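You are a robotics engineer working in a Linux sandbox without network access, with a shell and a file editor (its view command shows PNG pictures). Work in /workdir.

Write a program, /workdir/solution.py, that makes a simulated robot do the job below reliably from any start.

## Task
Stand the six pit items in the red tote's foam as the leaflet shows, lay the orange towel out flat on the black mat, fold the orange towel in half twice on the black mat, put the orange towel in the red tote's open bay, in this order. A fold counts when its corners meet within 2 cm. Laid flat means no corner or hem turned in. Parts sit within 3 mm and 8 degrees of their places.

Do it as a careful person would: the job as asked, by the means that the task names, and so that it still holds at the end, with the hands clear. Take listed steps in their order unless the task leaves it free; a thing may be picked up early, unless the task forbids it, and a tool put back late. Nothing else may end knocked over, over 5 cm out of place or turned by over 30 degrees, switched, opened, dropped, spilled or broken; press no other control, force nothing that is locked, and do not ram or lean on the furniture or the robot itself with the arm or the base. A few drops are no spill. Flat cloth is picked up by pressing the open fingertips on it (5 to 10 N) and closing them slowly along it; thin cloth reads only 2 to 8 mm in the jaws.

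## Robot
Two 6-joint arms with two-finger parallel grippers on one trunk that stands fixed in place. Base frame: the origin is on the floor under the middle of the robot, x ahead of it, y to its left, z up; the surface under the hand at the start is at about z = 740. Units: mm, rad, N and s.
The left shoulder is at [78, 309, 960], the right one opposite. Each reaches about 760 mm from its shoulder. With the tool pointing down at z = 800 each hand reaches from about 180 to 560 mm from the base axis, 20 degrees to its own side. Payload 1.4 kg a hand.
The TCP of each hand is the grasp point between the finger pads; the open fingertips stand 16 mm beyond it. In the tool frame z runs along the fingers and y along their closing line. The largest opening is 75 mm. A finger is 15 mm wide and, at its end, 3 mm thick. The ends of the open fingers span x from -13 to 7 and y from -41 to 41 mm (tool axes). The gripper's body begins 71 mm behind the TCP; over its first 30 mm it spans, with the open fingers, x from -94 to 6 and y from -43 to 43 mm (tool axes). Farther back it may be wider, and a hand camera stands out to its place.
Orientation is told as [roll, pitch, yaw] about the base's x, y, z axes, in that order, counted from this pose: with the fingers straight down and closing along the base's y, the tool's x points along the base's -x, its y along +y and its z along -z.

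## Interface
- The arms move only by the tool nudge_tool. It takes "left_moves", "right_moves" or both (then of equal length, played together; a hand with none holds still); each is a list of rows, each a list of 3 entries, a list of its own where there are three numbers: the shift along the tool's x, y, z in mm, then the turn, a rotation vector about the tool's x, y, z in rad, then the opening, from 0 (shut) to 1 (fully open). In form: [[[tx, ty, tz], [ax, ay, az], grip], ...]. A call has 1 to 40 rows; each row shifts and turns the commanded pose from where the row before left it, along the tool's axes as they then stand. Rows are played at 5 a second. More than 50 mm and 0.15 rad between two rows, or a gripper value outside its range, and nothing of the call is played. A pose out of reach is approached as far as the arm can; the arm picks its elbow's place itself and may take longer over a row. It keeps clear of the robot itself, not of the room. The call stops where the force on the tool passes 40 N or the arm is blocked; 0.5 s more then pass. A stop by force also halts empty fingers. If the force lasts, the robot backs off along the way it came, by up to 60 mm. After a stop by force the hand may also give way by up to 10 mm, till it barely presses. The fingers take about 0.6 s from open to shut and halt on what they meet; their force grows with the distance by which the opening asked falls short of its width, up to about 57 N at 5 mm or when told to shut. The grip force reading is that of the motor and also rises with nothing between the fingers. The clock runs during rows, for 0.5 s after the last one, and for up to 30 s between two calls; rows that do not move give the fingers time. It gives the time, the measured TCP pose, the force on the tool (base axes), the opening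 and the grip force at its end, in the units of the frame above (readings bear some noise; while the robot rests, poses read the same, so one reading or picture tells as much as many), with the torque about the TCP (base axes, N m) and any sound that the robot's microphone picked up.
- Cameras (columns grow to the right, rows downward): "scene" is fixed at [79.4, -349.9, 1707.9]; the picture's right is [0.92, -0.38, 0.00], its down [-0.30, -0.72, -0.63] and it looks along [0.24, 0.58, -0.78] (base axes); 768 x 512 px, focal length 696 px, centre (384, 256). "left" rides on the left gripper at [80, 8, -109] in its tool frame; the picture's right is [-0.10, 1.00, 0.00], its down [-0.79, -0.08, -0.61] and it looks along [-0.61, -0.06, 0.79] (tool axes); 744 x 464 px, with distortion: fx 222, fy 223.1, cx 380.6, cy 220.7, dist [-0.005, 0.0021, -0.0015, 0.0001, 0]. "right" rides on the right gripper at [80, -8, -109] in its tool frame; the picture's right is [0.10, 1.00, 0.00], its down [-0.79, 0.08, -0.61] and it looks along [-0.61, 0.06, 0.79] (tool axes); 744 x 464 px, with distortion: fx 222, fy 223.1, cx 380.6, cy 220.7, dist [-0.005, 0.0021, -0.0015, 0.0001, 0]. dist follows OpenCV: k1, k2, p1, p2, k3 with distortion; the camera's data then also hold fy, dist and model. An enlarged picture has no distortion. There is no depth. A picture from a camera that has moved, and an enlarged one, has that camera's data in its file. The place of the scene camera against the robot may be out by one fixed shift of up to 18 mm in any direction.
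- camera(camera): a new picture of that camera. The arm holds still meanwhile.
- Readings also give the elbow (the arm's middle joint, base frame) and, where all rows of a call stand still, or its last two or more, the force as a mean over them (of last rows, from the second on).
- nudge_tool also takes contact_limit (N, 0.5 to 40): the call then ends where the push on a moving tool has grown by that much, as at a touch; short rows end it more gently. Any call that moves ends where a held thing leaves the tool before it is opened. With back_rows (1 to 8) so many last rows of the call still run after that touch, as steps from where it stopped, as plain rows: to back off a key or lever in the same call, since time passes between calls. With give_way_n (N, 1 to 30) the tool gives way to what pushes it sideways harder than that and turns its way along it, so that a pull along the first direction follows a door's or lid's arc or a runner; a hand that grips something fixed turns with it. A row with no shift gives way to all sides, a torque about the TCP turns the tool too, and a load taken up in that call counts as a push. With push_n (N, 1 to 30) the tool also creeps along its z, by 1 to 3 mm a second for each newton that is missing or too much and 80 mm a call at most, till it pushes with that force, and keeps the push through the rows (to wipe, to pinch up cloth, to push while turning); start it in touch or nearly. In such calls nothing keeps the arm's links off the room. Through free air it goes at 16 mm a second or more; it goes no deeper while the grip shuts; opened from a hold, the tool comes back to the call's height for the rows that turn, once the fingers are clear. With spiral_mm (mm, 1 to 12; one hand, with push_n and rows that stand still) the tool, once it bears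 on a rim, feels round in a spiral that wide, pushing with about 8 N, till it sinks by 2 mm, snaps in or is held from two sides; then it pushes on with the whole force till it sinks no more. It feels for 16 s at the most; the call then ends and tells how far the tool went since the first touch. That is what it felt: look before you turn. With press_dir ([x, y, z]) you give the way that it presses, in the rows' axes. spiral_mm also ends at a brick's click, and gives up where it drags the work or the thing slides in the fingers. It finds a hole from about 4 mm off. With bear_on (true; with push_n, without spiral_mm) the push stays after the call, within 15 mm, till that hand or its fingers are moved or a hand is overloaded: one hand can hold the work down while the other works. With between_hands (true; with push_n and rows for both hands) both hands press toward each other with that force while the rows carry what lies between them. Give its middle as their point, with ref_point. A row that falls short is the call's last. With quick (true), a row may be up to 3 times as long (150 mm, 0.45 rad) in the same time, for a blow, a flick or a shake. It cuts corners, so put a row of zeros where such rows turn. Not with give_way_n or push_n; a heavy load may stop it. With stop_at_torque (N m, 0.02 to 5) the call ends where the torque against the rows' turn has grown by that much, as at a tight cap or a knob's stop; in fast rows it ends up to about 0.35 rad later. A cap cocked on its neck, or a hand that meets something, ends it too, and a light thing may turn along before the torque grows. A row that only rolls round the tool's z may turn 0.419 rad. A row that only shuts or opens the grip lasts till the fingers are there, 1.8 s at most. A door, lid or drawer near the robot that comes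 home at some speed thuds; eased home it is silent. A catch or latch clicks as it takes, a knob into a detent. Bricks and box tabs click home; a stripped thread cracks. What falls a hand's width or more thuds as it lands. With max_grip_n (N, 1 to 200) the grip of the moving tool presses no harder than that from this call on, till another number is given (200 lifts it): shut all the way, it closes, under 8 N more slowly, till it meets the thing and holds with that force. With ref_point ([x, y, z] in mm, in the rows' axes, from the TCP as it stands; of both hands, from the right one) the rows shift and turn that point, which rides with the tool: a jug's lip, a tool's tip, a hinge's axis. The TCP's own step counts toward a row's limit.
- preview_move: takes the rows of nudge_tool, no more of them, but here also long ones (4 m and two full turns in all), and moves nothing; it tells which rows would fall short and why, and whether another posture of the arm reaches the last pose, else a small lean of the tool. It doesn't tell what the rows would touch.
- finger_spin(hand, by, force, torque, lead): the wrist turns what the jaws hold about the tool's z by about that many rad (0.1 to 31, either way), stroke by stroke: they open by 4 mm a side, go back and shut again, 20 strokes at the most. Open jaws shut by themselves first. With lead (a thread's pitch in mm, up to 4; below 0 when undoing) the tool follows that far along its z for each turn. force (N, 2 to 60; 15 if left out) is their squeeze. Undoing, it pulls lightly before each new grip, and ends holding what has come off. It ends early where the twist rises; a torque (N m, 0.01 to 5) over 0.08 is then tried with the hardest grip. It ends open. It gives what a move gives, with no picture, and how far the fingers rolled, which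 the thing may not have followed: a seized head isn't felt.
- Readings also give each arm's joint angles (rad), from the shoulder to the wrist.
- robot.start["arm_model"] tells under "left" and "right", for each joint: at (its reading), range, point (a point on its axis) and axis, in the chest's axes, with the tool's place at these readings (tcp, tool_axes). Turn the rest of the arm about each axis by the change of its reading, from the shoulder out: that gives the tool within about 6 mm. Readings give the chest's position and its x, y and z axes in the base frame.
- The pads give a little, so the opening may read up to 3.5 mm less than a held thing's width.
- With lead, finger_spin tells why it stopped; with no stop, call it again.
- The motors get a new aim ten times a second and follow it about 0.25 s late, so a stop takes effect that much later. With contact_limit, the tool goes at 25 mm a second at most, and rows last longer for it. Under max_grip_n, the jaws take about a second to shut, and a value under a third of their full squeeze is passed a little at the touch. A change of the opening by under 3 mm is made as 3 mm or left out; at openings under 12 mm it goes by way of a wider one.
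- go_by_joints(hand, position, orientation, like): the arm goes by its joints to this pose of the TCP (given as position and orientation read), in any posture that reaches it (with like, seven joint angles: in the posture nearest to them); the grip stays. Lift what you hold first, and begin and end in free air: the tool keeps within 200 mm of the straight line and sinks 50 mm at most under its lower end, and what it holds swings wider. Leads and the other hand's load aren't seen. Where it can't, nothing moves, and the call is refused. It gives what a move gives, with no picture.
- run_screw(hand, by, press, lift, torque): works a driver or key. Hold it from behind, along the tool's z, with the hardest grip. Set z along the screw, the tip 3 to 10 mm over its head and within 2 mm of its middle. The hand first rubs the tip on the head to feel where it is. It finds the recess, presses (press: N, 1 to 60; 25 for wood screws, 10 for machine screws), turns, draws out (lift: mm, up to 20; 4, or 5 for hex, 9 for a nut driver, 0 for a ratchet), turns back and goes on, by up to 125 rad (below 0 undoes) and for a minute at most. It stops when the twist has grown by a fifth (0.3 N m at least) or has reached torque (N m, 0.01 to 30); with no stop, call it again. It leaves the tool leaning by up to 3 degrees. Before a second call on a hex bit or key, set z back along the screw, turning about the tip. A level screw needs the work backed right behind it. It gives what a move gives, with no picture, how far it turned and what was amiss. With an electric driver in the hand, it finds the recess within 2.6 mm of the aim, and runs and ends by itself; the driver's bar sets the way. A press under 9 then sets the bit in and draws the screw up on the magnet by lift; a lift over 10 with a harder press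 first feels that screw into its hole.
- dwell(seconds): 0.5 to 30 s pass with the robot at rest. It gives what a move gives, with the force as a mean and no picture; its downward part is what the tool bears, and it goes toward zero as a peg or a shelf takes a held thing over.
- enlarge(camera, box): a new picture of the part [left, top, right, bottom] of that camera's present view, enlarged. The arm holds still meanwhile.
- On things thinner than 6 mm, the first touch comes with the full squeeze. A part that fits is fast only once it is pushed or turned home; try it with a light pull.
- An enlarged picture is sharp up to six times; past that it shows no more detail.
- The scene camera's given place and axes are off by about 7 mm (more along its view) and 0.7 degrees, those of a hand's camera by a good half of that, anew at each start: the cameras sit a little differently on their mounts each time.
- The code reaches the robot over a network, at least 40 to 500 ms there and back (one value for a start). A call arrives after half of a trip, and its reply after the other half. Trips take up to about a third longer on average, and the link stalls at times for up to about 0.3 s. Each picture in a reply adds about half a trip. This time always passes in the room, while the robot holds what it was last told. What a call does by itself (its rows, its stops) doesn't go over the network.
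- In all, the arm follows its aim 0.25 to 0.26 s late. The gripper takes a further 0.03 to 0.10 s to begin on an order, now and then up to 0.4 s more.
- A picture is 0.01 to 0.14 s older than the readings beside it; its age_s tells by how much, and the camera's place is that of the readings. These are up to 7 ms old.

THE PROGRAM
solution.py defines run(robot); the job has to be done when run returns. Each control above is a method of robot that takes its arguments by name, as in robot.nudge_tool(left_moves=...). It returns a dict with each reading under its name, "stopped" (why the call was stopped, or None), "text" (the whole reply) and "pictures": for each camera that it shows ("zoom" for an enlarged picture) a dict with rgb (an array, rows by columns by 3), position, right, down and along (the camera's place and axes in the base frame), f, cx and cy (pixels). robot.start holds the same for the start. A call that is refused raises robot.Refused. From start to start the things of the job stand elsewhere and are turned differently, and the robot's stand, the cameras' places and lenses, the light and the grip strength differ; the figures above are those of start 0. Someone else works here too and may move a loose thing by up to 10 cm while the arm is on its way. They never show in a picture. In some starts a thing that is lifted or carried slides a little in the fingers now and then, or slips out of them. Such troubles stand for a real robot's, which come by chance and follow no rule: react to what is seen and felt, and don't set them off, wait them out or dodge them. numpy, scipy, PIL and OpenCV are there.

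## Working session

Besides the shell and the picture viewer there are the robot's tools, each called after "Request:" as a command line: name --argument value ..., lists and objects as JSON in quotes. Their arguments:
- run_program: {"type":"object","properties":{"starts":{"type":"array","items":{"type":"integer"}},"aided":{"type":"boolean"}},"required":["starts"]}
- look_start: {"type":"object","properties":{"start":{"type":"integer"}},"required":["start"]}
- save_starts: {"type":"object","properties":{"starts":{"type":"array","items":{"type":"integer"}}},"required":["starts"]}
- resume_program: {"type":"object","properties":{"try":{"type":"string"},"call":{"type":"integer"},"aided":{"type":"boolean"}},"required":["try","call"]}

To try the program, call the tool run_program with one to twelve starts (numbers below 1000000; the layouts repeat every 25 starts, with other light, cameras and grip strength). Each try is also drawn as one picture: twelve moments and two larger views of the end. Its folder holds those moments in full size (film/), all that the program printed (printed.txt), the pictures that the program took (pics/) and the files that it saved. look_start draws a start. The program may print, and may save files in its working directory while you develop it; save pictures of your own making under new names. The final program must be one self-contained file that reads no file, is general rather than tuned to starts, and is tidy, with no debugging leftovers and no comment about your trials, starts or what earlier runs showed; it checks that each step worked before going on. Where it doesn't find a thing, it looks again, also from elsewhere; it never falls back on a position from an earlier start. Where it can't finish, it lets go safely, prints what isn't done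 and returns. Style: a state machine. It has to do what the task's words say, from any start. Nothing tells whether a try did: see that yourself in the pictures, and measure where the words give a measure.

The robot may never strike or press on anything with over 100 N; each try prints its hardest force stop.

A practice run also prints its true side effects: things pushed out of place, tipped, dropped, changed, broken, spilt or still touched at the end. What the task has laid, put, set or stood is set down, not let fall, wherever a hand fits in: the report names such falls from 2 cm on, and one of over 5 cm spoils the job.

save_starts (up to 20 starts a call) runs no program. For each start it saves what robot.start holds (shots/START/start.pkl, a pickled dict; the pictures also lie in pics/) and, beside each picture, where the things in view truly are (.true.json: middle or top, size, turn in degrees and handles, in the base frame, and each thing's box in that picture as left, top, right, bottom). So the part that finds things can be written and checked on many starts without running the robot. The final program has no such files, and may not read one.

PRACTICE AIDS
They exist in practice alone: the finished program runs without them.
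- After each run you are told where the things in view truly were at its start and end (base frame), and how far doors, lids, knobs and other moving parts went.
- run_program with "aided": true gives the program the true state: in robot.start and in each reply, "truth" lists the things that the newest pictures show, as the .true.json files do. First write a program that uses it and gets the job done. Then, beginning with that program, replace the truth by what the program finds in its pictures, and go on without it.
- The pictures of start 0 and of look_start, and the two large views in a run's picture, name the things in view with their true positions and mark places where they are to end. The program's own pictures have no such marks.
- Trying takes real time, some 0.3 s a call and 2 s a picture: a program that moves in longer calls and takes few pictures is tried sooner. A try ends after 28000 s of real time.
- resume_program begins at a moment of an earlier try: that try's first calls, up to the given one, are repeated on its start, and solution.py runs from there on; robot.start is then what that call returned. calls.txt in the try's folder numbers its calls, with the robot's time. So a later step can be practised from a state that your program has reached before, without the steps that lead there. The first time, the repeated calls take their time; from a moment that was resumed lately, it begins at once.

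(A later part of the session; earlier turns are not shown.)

View /tmp/m.png

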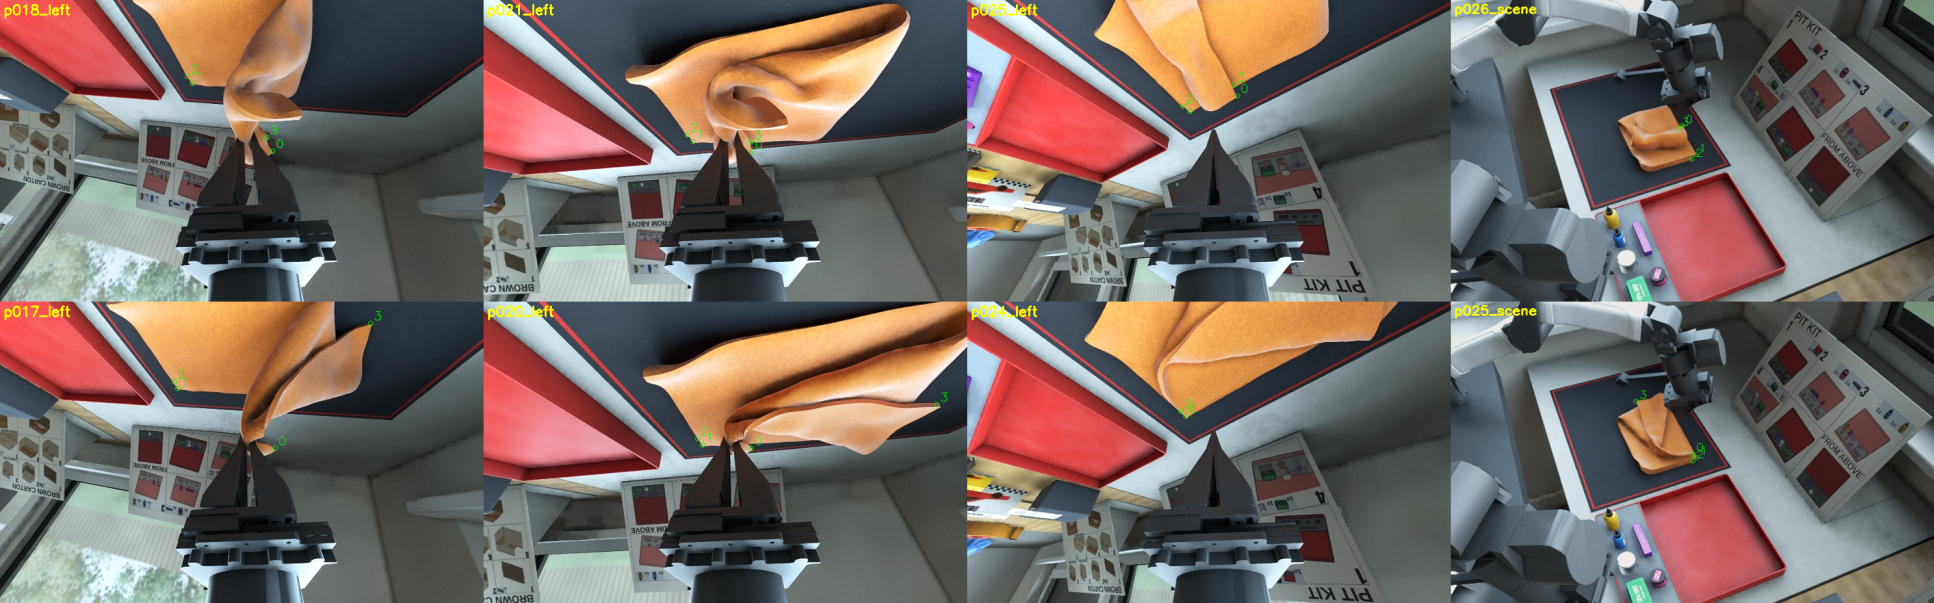

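```bash
cd /workdir; wc -l src/*.py; cat dev/fx.py; cat dev/X; cat dev/T
```

```text
    19 src/00_head.py
   173 src/10_arm.py
   178 src/20_picture.py
   289 src/25_station.py
   436 src/30_rig.py
   218 src/35_finding.py
   403 src/40_items.py
   251 src/45_cloth.py
   148 src/50_towel.py
    62 src/90_main.py
  2177 total
def gaps(tag):
    c=tw(tag); dbg('   DIST',{f'{i}{j}':int(length(c[i]-c[j])) for i,j in itertools.combinations(range(4),2)},'call',SPY.n,'real %.0f'%(time.time()-SPY.t0)); return c
def drape(C,places,along,half,toward,opening=52,shift=0):
    rig=C.rig; tools={}
    for h,p in places.items():
        tools[h],cost=C.pinch_pose(h,p,along+np.pi/2,insist=10); rig.go(h,shifted(tools[h],80*UP),opening=opening); rig.look(h)
        C.skew[h]=np.pi/2
    C.pinch_at(tools,opening)
    if len(places)==1: rig.rest(OTHER[h])
    def m(*steps): return {h:[at_height(p+(s+shift)*bearing(toward),z) for s,z in steps] for h,p in places.items()}
    C.sweep(m((-shift,half*0.8),(0,half+15)),along,speed=15); rig.call('dwell',seconds=1); film(rig,'hanging'); film(rig,'hanging',h)
    C.sweep(m((10,half-18),(45,half-35),(half*0.75,half*0.45),(half+15,28)),along,speed=12); film(rig,'laid',h)
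    C.release(*places)

def classic(C,h,closing,opening,mv=(3,0),st=(2,1),inset=15,side=62,zend=35):
    rig=C.rig; c=gaps('before')[:,:2]
    def ends(c):
        a,b=c[list(mv)].mean(0),c[list(st)].mean(0); d=unit(b-a); n=np.array([-d[1],d[0]]); return a,b,d,n*-np.sign(n[0])
    a,b,d,n=ends(c)
    p0=a+side*n+inset*d
    tool,cost=C.pinch_pose(h,p0,heading(d)+closing,insist=10); rig.go(h,shifted(tool,80*UP),opening=opening); rig.look(h)
    C.skew[h]=closing; C.pinch_at({h:tool},opening)
    p1=b+side*n-inset*d
    C.sweep({h:[at_height(p0+s*(p1-p0),z) for s,z in ((0.1,80),(0.3,150),(0.55,170),(0.75,125))]},heading(d),speed=15)
    film(rig,'midway',h); c=film(rig,'midway')[:,:2]
    p1=c[list(st)].mean(0)+side*n-inset*d
    C.sweep({h:[at_height(p1-15*d,zend+20),at_height(p1,zend)]},heading(d),speed=12); film(rig,'laid',h)
    C.release(h); C.survey(np.zeros(2)); gaps('fold2'); film(rig,'end')

def rigid(C,tools,toward,steps,speed=12):
    rig=C.rig; aims={}
    axis=at_height(bearing(toward+np.pi/2),0.)
    for h,T in tools.items():
        p=(T@inverse(FROM_TIPS))[:2,3]
        ts=[pose(at_height(p+s*bearing(toward),z),from_rotvec(axis*np.radians(t))@T[:3,:3])@FROM_TIPS for s,z,t in steps]
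        aims[h]=[rig.calibration.reading_for(h,t) for t in ts]
        q,m=solve_joints(h,np.array(aims[h])); cl=rig.clearance(h,q,('towel',),5)
        if m.min()<0.03 or cl.min()<0: dbg('   !!',h,steps,m.round(2),cl.round()); return False
    rig.pass_through(aims,speed); return True
def grab(C,places,closing,opening=52,**k):
    rig=C.rig; tools={}
    for h,p in places.items():
        tools[h],cost=C.pinch_pose(h,p,closing,insist=10); rig.go(h,shifted(tools[h],80*UP),opening=opening); rig.look(h)
    C.pinch_at(tools,opening,**k); return tools
def shear(rig,tag,toward,order):
    rig.snapshot('scene'); c=wtruth('orange towel')[0]; c=c[list(order)]
    dbg('   SHEAR',tag,'len',(-(c[:,:2]-c[0,:2])@bearing(toward)).round(),'side',((c[:,:2]-c[0,:2])@bearing(toward+np.pi/2)).round(),'z',c[:,2],'at',c[0,:2],'call',SPY.n)
def fold2(robot,opening,squeeze,side,tilt,push=8,zend=45):
    rig=prep(robot); C=ClothHands(rig); h='left'
    c=gaps('strip')[:,:2]; along=heading(c[0]+c[3]-c[1]-c[2])
    p=c.mean(0)-side*bearing(along-np.pi/2)
    tools=grab(C,{h:p},along,opening,squeeze=squeeze,push=push); to=along
    rigid(C,tools,to,[(0,120,0),(0,190,0)] ,20) or rigid(C,{h:shifted(tools[h],np.array([-80,30,0]))},to,[(0,150,0),(0,225,0)],20)
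    order=(0,3,2,1)
    shear(rig,'lifted',to,order)
    yaw=np.pi-along; to=np.pi
    tools={h:pose([0,40,0],turn_about(2,yaw)@tools[h][:3,:3])@FROM_TIPS}
    for st in ([(-130,215,tilt)],[(-130,185,tilt),(-80,140,tilt)],[(-20,100,tilt*0.7),(50,zend,30)]):
        if rigid(C,tools,to,st): shear(rig,st[-1],to,order)
        film(rig,'',h)
    C.release(h); shear(rig,'END',to,order); C.view(h,np.array([30,40.]),220); gaps('fold2')
def over(robot,opening,inset,squeeze,zend,back,side=55,tilt=0):
    rig=prep(robot); C=ClothHands(rig); h='left'
    c=gaps('strip')[:,:2]; a,b=(c[1]+c[2])/2,(c[0]+c[3])/2; to=heading(b-a); d=bearing(to); n=bearing(to+np.pi/2)
    a,b=b,a; to+=np.pi; d=-d; order=(2,1,0,3)
    p=a+side*n+inset*d
    tool=pose(at_height(p,0.),tool_turn(to+np.pi/2,0.42))@FROM_TIPS
    rig.go(h,shifted(tool,80*UP),opening=opening); rig.look(h); tools={h:tool}; C.pinch_at(tools,opening,squeeze=squeeze)
    E=length(b-a)-inset-back
    rigid(C,tools,to,[(5,50,0),(50,120,0),(130,160,0),(200,125,-15)],15); shear(rig,'mid',to,order); film(rig,'',h)
    c=tw()[:,:2]; b2=(c[1]+c[2])/2; E+=(b2-b)@d; tools={h:shifted(tool,at_height(n*((b2-b)@n),0.))}
    rigid(C,tools,to,[(E-25,zend+40,tilt),(E,zend,tilt)]); shear(rig,'laid',to,order); film(rig,'',h)
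    dbg('tips',C.tips(h).round(),'target',b2)
    D=at_height(d,0.)@rig.calibration.base[:3,:3]
    rig.play({h:[shifted(rig.aim[h],s*D+z*UP) for s,z in ((3,0),(8,0),(14,2),(22,6),(30,20),(35,40),(35,60))]},{h:(14,28,42,56,70,70,70)}); rig.load[h]=None
    shear(rig,'END',to,order); C.view(h,b2-60*d,220); gaps('fold2'); film(rig)
#!/bin/bash
cd /workdir/dev; printf "@harness\ndef run(robot):\n    $1\n" > e12.py; python3 build.py tw.py ttrace.py fx.py e12.py
#!/bin/bash
for f in /workdir/runs/$1*/log.txt; do echo "== $f"; grep -v "^ *\[\|fix \|^ *[~^]*$" $f | sed 's/, /,/g;s/\.\([] ]\)/\1/g;s/  */ /g' | awk '$0!=p{print} {p=$0}' | cut -c1-${2:-170}; done
```

```bash
cd /workdir; cat src/45_cloth.py src/50_towel.py src/90_main.py
```

```text
# ---------------------------------------------------------------- seeing and handling cloth

LONG_SIDE, SHORT_SIDE = 400.0, 280.0
DIAGONAL = np.hypot(LONG_SIDE, SHORT_SIDE)
TABLE_GRID = np.stack(np.meshgrid(np.arange(-194.0, 240), np.arange(-560.0, 330)), -1)
PINCH_OPENING = 52.0
FROM_TIPS = pose([0, 0, -FINGERTIP])
NO_POINTS = np.zeros((0, 3))


def bearing(angle):
    return np.stack([np.cos(angle), np.sin(angle)], -1)


def choices(*values):
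    return [grid.ravel() for grid in np.meshgrid(*values)]


def off_mat(places):
    return length(np.maximum(abs(places[..., :2]) - MAT_HALF, 0))


@dataclass
class Corner:
    """A corner of the towel's outline; blunt is how far the cloth stays short of where its sides would meet."""
    place: np.ndarray
    inward: float
    angle: float
    blunt: float

    @property
    def doubt(self):
        """How unlike one of the towel's own corners this one looks."""
        return max(self.blunt - 3, 0) / 2 + 4 * abs(self.angle - np.pi / 2)

    def pinch_middles(self, closings):
        """For each closing direction, the place nearest to the corner where both fingertips are on the cloth."""
        normals = bearing(self.inward + (np.pi - self.angle) / 2 * np.array([1, -1]))
        depths = 13 + (PINCH_OPENING / 2 - 2) * abs(bearing(closings) @ normals.T)
        return self.place + depths @ np.linalg.inv(normals).T + max(self.blunt - 4, 0) * bearing(self.inward)


def carve(pictures, points):
    """Which points are orange in all the pictures that show them, and how many pictures show each."""
    orange, views = np.ones(points.shape[:-1], bool), np.zeros(points.shape[:-1], int)
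    for picture in pictures:
        pixels = picture.project(points)
        is_orange = picture.sample(picture.orange, pixels) > 0.5
        shown = picture.within(pixels) & (is_orange | (picture.sample(picture.covered, pixels) == 0))
        orange &= is_orange | ~shown
        views += shown
    return orange & (views > 0), views


class Spread:
    """What the towel covers of a level plane."""

    def __init__(self, pictures, z=3.0):
        orange, views = carve(pictures, at_height(TABLE_GRID, z))
        cloth = cv2.morphologyEx(np.uint8(orange), cv2.MORPH_CLOSE, np.ones((5, 5)))
        contours = cv2.findContours(cloth, cv2.RETR_EXTERNAL, cv2.CHAIN_APPROX_NONE)[0]
        contour = max(contours, key=cv2.contourArea, default=np.zeros((1, 1, 2), np.int32))
        self.area = cv2.contourArea(contour)
        if self.area < 2000:
            raise StepFailed("the towel is not in sight")
        cells = gaussian_filter1d(np.float64(contour[:, 0]), 1.5, axis=0, mode="wrap")
        way = np.cumsum(length(cells - np.roll(cells, 1, 0)))
        cells = np.column_stack([np.interp(np.arange(way[0], way[-1]), way, axis) for axis in cells.T])
        unseen = np.pad(np.uint8(views == 0)[1:-1, 1:-1], 1, constant_values=1)
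        self.open_ended = cv2.dilate(unseen, np.ones((7, 7)))[tuple(np.int32(cells.round()).T[::-1])] > 0
        self.rim = cells + TABLE_GRID[0, 0]
        self.corners = self.find_corners()

    def find_corners(self):
        def along(mm):
            return np.roll(self.rim, -mm, 0)

        sides = np.stack([heading(along(26) - along(8)), heading(along(-26) - along(-8))], 1)
        angles = (sides[:, 0] - sides[:, 1]) % (2 * np.pi)
        sharpness = -((heading(along(16) - self.rim) - heading(along(-16) - self.rim)) % (2 * np.pi))
        unsure = maximum_filter1d(np.uint8(self.open_ended), 41, mode="wrap")
        peaks = (sharpness == maximum_filter1d(sharpness, 33, mode="wrap")) & (angles < 2.3) & (unsure == 0)
        corners = []
        for i in np.nonzero(peaks)[0]:
            angle, inward = max(angles[i], 0.8), sides[i, 1] + angles[i] / 2
            normals = bearing(inward + (np.pi - angle) / 2 * np.array([-1, 1]))
            place = np.linalg.solve(normals, np.sum(normals * [along(10)[i], along(-10)[i]], 1))
            corners.append(Corner(place, inward, angle, length(self.rim - place).min()))
        return corners

    def is_flat(self):
        return self.area > 0.95 * LONG_SIDE * SHORT_SIDE

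    def best_corner(self, cost, limit=NEVER):
        corner = min(self.corners, key=cost, default=None)
        if corner is None or cost(corner) >= limit:
            raise StepFailed("the towel shows no corner where one is needed")
        return corner

    def corner_near(self, place, within):
        return self.best_corner(lambda corner: length(corner.place - place), within)


class ClothHands:
    """The rig's hands at work on the towel."""

    def __init__(self, rig):
        self.rig = rig
        self.skew = dict.fromkeys(HANDS, 0.0)

    def tips(self, hand):
        return (self.rig.tool(hand) @ inverse(FROM_TIPS))[:3, 3]

    def strain(self, hand, points):
        """How near to the limits of the arm's reach these places of its fingertips are."""
        distance = length((points - self.rig.root(hand))[..., :2])
        easy = np.interp(points[..., 2], (0, 150, 300, 500), (570, 650, 680, 630))
        return (np.maximum(distance - easy, 0) / 45) ** 3 + (np.maximum(210 - distance, 0) / 30) ** 2

    def view(self, hand, place, distance):
        rig = self.rig
        rig.go(hand, rig.viewpoint(hand, at_height(place, 0.0), distance), opening=0)
        return rig.look(hand)

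    def survey(self, place, z=3.0):
        """The whole outline of the towel, which lies free; looks again where a part of it is hidden."""
        rig, pictures = self.rig, []
        hand = rig.nearest_hand(at_height(place, 0.0))
        rig.rest(OTHER[hand])
        for distance in (420, 340, 300):
            pictures.append(self.view(hand, place, distance))
            spread = Spread(pictures, z)
            if spread.open_ended.sum() < 12:
                break
            place = spread.rim[gaussian_filter1d(np.float32(spread.open_ended), 25, mode="wrap").argmax()]
        rig.blocks["towel"] = Heap(cv2.convexHull(np.float32(spread.rim))[:, 0], 40.0)
        return spread

    def pinch_pose(self, hand, spot, closing=None, insist=2):
        """The best tool pose for pinching a corner or a place, closing along the given heading if it can, and its cost."""
        azimuth, lean = choices(np.radians(np.arange(0, 360, 10)) + (closing or 0), np.radians(np.arange(-18, 50, 6)))
        middles = spot.pinch_middles(azimuth + np.pi / 2) if isinstance(spot, Corner) else spot
        tools = pose(at_height(middles, 0.0), tool_turn(azimuth, lean)) @ FROM_TIPS
        costs = self.rig.pose_costs(hand, shifted(tools, 8 * UP), PINCH_OPENING, spare=("towel",))
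        if closing is not None:
            costs += insist * abs(np.cos(azimuth - closing))
        return tools[costs.argmin()], costs.min()

    def pinch(self, hand, corner, closing=None):
        """Looks closely at a corner, presses both fingertips on it and closes them."""
        rig = self.rig
        for _ in range(3):
            tool, cost = self.pinch_pose(hand, corner, closing)
            if cost >= NEVER:
                raise StepFailed(f"the {hand} hand does not reach the towel's corner")
            nod = turn_about(1, -max(0.35 + np.arcsin(tool[2, 0]), 0))
            rig.go(hand, shifted(tool, 95 * UP) @ pose(np.zeros(3), nod), opening=PINCH_OPENING)
            spread = Spread([rig.look(hand)])
            if length(spread.rim - corner.place).min() < corner.blunt + 10:
                corner = next((near for near in spread.corners if length(near.place - corner.place) < 20), corner)
                break
            corner = spread.corner_near(corner.place, 120)
        middle = corner.pinch_middles(heading(tool[:3, 1]))
        self.pinch_at({hand: pose(at_height(middle, 0.0), tool[:3, :3]) @ FROM_TIPS})

    def pinch_edge(self, corners):
        """Pinches a corner with each hand, and notes how the closing lines lie to the edge between them."""
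        along = heading(corners["left"].place - corners["right"].place)
        for hand in sorted(HANDS, key=lambda hand: -length(corners[hand].place - self.rig.root(hand)[:2])):
            self.pinch(hand, corners[hand], along)
            self.skew[hand] = heading(self.rig.tool(hand)[:3, 1]) - along

    def pinch_at(self, tools, opening=PINCH_OPENING, push=8, squeeze=200):
        """Presses the open fingertips of one hand or both on the cloth, closes them and lifts the pleat a little."""
        rig = self.rig
        for hand, tool in tools.items():
            rig.move(hand, shifted(tool, 40 * UP), opening=opening)
            rig.settle(hand, shifted(tool, 28 * UP), within=1.5, tries=3)
            rig.lower(hand, shifted(tool, -4 * UP))
        down = unit(sum(-rig.tool(hand)[2, :3] for hand in tools))
        for _ in range(4):
            shares = np.r_[1, np.linspace(1, 0, 2 + int(max(map(rig.width, tools)) / 5))]
            if not rig.play({hand: shifted(rig.aim[hand], -0.2 * np.arange(1, len(shares) + 1)[:, None] * UP) for hand in tools},
                            {hand: shares * rig.width(hand) * (rig.width(hand) > 12) for hand in tools},
                            push_n=push, press_dir=down.tolist(), max_grip_n=squeeze):
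                break
        rig.play({hand: between(rig.aim[hand], shifted(rig.aim[hand], 45 * UP), 15) for hand in tools})
        for hand in tools:
            rig.load[hand] = NO_POINTS
            rig.hang_free(hand)
        self.check_holds()

    def check_holds(self):
        for hand in HANDS:
            if self.rig.load[hand] is not None and not self.rig.holds(hand):
                raise StepFailed(f"the {hand} hand does not hold the towel")

    def sweep_poses(self, hand, points, rolls):
        """Tool poses that take the fingertips along the points, leaning as reach and room ask."""
        rig, leans = self.rig, np.radians(np.arange(-24, 103, 6))
        azimuth = heading(points - rig.root(hand))
        tools = pose(points[:, None], tool_turn(azimuth[:, None], leans, rolls[:, None])) @ FROM_TIPS
        q, margin = rig.solve(hand, tools)
        costs = (30 * np.maximum(0.12 - margin, 0) + 4 * np.maximum(0.3 - margin, 0) + 0.2 * leans ** 2
                 + 0.2 * np.maximum(5 - rig.clearance(hand, q, ("towel",), 5), 0))
        total, sources = 100 * (leans - np.pi + rig.joints(hand)[1:4].sum()) ** 2, []
        for cost in costs:
            onward = total + 15 * (leans[:, None] - leans) ** 2
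            total = onward.min(1) + cost
            sources.append(onward.argmin(1))
        picks = list(itertools.accumulate(sources[:0:-1], lambda pick, source: source[pick], initial=total.argmin()))
        return pose(points, tool_turn(azimuth, gaussian_filter1d(leans[picks[::-1]], 0.7, mode="nearest"), rolls)) @ FROM_TIPS

    def sweep(self, ways, along=None, speed=35):
        """Takes the holding fingertips through marks, while the held edge turns to a heading, if one is given."""
        rig, aims = self.rig, {}
        for hand, marks in ways.items():
            marks = np.vstack([self.tips(hand), marks])
            points = np.linspace(marks[:-1], marks[1:], 11, axis=1)[:, 1:].reshape(-1, 3)
            share = np.minimum(np.arange(1, len(points) + 1) / 10, 1)
            roll = -SIDE[hand] * rig.joints(hand)[5]
            rolls = np.full(len(points), roll)
            if along is not None:
                rolls = heading(points - rig.root(hand)) - along - self.skew[hand] - np.pi / 2
                rolls = np.clip(rolls - np.pi * np.round((rolls[0] - roll) / np.pi), -1.85, 1.85)
            tools = self.sweep_poses(hand, points, roll + share * (rolls - roll))
            rest = to_rotvec(rig.tool(hand)[:3, :3] @ tools[0, :3, :3].T)
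            tools = pose(points, from_rotvec((1 - share)[:, None] * rest) @ tools[:, :3, :3]) @ FROM_TIPS
            q = solve_joints(hand, np.array([rig.calibration.reading_for(hand, tool) for tool in tools]))[0]
            aims[hand] = link_frames(hand, np.clip(q, JOINT_LOW + 0.02, JOINT_HIGH - 0.02))[6]
        rig.pass_through(aims, speed)
        self.check_holds()

    def span(self):
        return length(self.tips("left") - self.tips("right"))

    def stretch(self, middle, along):
        """Holds the towel up between both hands and draws it taut; tells the fingertips' distance."""
        wanted = self.span() - 70
        while wanted < DIAGONAL and self.span() > wanted - 28:
            wanted += 40 if self.span() > wanted - 18 else 22
            self.sweep({hand: [middle + at_height(SIDE[hand] * wanted / 2 * bearing(along), 0.0)] for hand in HANDS}, along)
        return self.span()

    def release(self, *hands):
        """Opens the fingers slowly and lifts them off the cloth."""
        rig = self.rig
        rig.play({hand: [shifted(rig.aim[hand], z * UP) for z in (0.3, 0.6, 0.9, 1.2, 12, 30)] for hand in hands},
                 dict.fromkeys(hands, (12, 24, 36, 48, 48, 48)))
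        rig.load.update(dict.fromkeys(hands))
        self.sweep({hand: [self.tips(hand) + 70 * UP] for hand in hands})
# ---------------------------------------------------------------- laying the towel flat

HEM = 30.0


@dataclass
class Edge:
    """A line on the table, or many: its middle, and the heading across it that leads away from the robot."""
    middle: np.ndarray
    away: float

    def __getitem__(self, index):
        return Edge(self.middle[index], self.away[index])

    @property
    def along(self):
        """Heading from the right hand's end to the left one's."""
        return self.away + np.pi / 2

    def mark(self, hand, span, ahead=0.0, z=0.0):
        beside = SIDE[hand] * span / 2 * bearing(self.along)
        return at_height(self.middle + beside + np.asarray(ahead)[..., None] * bearing(self.away), z)

    def marks(self, span, *steps):
        """Each hand's marks for steps given as distance beyond the line, and height."""
        return {hand: np.array([self.mark(hand, span, *step) for step in steps]) for hand in HANDS}


class Spreader:
    """States that lay the towel flat, in rounds. Wherever it is held, its corners hang lowest, and they lie open
    once it is drawn over the mat. Taken by two neighbouring corners, it is laid out toward the robot."""

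    def __init__(self, rig):
        self.rig, self.cloth = rig, ClothHands(rig)
        self.edge = self.width = self.depth = self.spread = self.pair = None
        self.rounds = 0
        self.done = False

    def undone(self):
        return [] if self.done else ["lay the towel flat"]

    def burden(self, ways, outline):
        """How hard it is for the hands to go these ways, and how far an outline lies off the mat."""
        return sum(self.cloth.strain(hand, ways[hand]).max(0) + (off_mat(outline[hand]).max(0) / 12) ** 2 for hand in HANDS)

    def begin(self):
        """Chooses which edge of the flat towel faces the robot, and where."""
        plans = []
        middles = np.column_stack(choices(np.arange(-50.0, 1, 5), np.arange(-40.0, 41, 5)))
        for away, width, depth in ((0.0, LONG_SIDE, SHORT_SIDE), (np.pi / 2, SHORT_SIDE, LONG_SIDE)):
            edges = Edge(middles - depth / 2 * bearing(away), np.full(len(middles), away))
            costs = length(middles) / 30 + depth / 200 + self.burden(
                edges.marks(width - 2 * HEM, (HEM, 0), (depth + 25, depth)), edges.marks(width, (0, 0), (depth, 0)))
            plans.append((costs.min(), edges[costs.argmin()], width, depth))
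        _, self.edge, self.width, self.depth = min(plans, key=lambda plan: plan[0])
        return self.inspect

    def inspect(self):
        self.spread = self.cloth.survey(np.zeros(2))
        self.done = self.spread.is_flat()
        if self.done or self.rounds >= 14:
            return None
        self.rounds += 1
        self.pair = self.best_pair()
        return self.trail if self.pair is None else self.take_edge

    def best_pair(self):
        """A corner for each hand, most like the ends of the wanted edge; None where the hands cannot take two."""
        rig, options = self.rig, {hand: [] for hand in HANDS}
        chance = np.random.default_rng(self.rounds)
        for hand, corner in itertools.product(HANDS, self.spread.corners):
            tool, cost = self.cloth.pinch_pose(hand, corner)
            options[hand].append((corner, rig.solve(hand, tool)[0],
                                  cost + corner.doubt + chance.uniform(0, max(self.rounds - 4, 0))))
        best, least = None, NEVER
        for (left, left_q, left_cost), (right, right_q, right_cost) in itertools.product(*options.values()):
            line = left.place - right.place
            cost = (left_cost + right_cost + abs(length(line) - self.width) / 40
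                    + 2 * wrap(heading(line) - self.edge.along) ** 2)
            if cost < least and length(line) > 220 and rig.arms_apart("left", left_q, right_q) > 50:
                best, least = {"left": left, "right": right}, cost
        return best

    def trail(self):
        """One hand lifts the towel and draws it out toward the other hand."""
        rig, cloth = self.rig, self.cloth
        hand = rig.nearest_hand(at_height(self.spread.rim.mean(0), 0.0))
        cloth.pinch(hand, self.spread.best_corner(lambda corner: cloth.pinch_pose(hand, corner)[1] + corner.doubt))
        places = np.column_stack(choices(np.linspace(-120, 110, 9), np.linspace(-190, 200, 14)))
        start, end = (places[index] for index in choices(*[np.arange(len(places))] * 2))
        costs = (cloth.strain(hand, at_height(start, 0.0)) + ((400 - length(end - start)) / 60) ** 2
                 + sum(cloth.strain(each, at_height(end, 0.0)) for each in HANDS)
                 + wrap(heading(end - start) - heading(rig.root(OTHER[hand]) - rig.root(hand))) ** 2)
        start, end = start[costs.argmin()], end[costs.argmin()]
        cloth.sweep({hand: [at_height((cloth.tips(hand)[:2] + start) / 2, 300.0), at_height(start, 450.0)]})
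        cloth.sweep({hand: [at_height(start + share * (end - start), z)
                            for share, z in ((0.3, 350), (0.6, 250), (0.85, 140), (1, 35))]}, speed=25)
        cloth.release(hand)
        return self.inspect

    def take_edge(self):
        cloth = self.cloth
        cloth.pinch_edge(self.pair)
        left, right = self.pair.values()
        beyond = Edge(left.place, heading(left.place - right.place) - np.pi / 2)
        clean = max(left.doubt, right.doubt) < 2.5 and ((self.spread.rim - left.place) @ bearing(beyond.away)).min() > -35
        span = cloth.stretch(np.array([-40, 0, 410.0]), heading(self.rig.root("left") - self.rig.root("right")))
        return self.lay_out if clean and abs(span + 100 - self.width) < 35 else self.draw_out

    def draw_out(self):
        """Draws the towel away from the robot, so that the corners that hang lowest lie in reach."""
        cloth, span = self.cloth, self.cloth.span() - 10
        depth = np.interp(span, (200, 290, 390), (LONG_SIDE, SHORT_SIDE, 240))
        x, y, away, drawn = choices(np.arange(-160.0, 41, 10), np.arange(-220.0, 101, 10), np.radians(np.arange(0, 91, 15)),
                                    (depth - HEM) * np.array([0.55, 0.7, 0.85, 1]))

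        def steps(drawn):
            return (-25, depth + 25), (-25, depth - 5), (drawn, depth - drawn), (drawn, 25)

        edges = Edge(np.column_stack([x, y]), away)
        best = np.argmin(self.burden(edges.marks(span, (0, 0), *steps(drawn)), edges.marks(span + 110, (-10, 0), (drawn, 0)))
                         - drawn / 100 + length(edges.middle - self.edge.middle) / 200)
        self.lay_down(edges[best], span, steps(drawn[best]))
        return self.inspect

    def lay_out(self):
        depth = self.depth
        self.lay_down(self.edge, self.cloth.span() - 10, ((depth + 25, depth + 25), (depth + 25, depth - 5), (HEM, 20)))
        return self.inspect

    def lay_down(self, edge, span, steps):
        self.cloth.sweep(edge.marks(span, steps[0]), edge.along, speed=22)
        self.rig.call("dwell", seconds=1.0)
        self.cloth.sweep(edge.marks(span, *steps[1:]), edge.along, speed=18)
        self.cloth.release(*HANDS)

    def recover(self):
        """Lowers what the hands hold onto the mat."""
        rig, cloth = self.rig, self.cloth
        holders = [hand for hand in HANDS if rig.holds(hand)]
        for hand in set(HANDS) - set(holders):
            rig.let_go(hand)
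        if holders:
            cloth.sweep({hand: [at_height(np.clip(cloth.tips(hand)[:2], 70 - MAT_HALF, MAT_HALF - 70), z)
                                for z in (cloth.tips(hand)[2], 45.0)] for hand in holders})
            cloth.release(*holders)
        rig.blocks.pop("towel", None)
        return self.inspect
# ---------------------------------------------------------------- the state machine

class Settler:
    """States that find the mat and the tote and calibrate the hands' cameras."""

    def __init__(self, rig):
        self.rig = rig
        self.done = False

    def undone(self):
        return [] if self.done else ["find the mat and the tote"]

    def begin(self):
        rig = self.rig
        if not rig.calibrate([rig.snapshot(camera) for camera in ("scene",) + HANDS]):
            raise StepFailed("no picture shows the mat and the tote")
        return self.look_at_fingers

    def look_at_fingers(self):
        rig = self.rig
        for hand in HANDS:
            tips = np.vstack([finger_points(rig.width(hand), side)[:24] for side in (1, -1)])
            rig.calibration.see_fingers(rig.look(hand, carry(rig.tool(hand), tips)), rig.width(hand))
        self.done = True
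        return None

    def recover(self):
        """Raises the hands a little, for another view."""
        rig = self.rig
        rig.play({hand: between(rig.aim[hand], shifted(rig.aim[hand], 40 * UP), 20) for hand in HANDS})
        return self.begin


def run_states(machine, patience):
    """Steps through a machine's states; after a failed step it goes on with the machine's recovery."""
    state = machine.begin
    while state is not None and patience > 0:
        try:
            state = state()
        except StepFailed as failure:
            print(f"Setback: {failure}.")
            state, patience = machine.recover, patience - 1


def free_hands(rig):
    for hand in HANDS if rig.calibration is not None else ():
        try:
            rig.let_go(hand)
        except StepFailed as failure:
            print(f"Setback: {failure}.")


def run(robot):
    rig = Rig(robot)
    machines = [(Settler(rig), 4), (Packer(rig), 30)]
    for machine, patience in machines:
        run_states(machine, patience)
        if machine.undone():
            free_hands(rig)
            break
    undone = [step for machine, _ in machines for step in machine.undone()]
    print("Not done: " + "; ".join(undone) + "." if undone else "The pit kit is packed.")
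```

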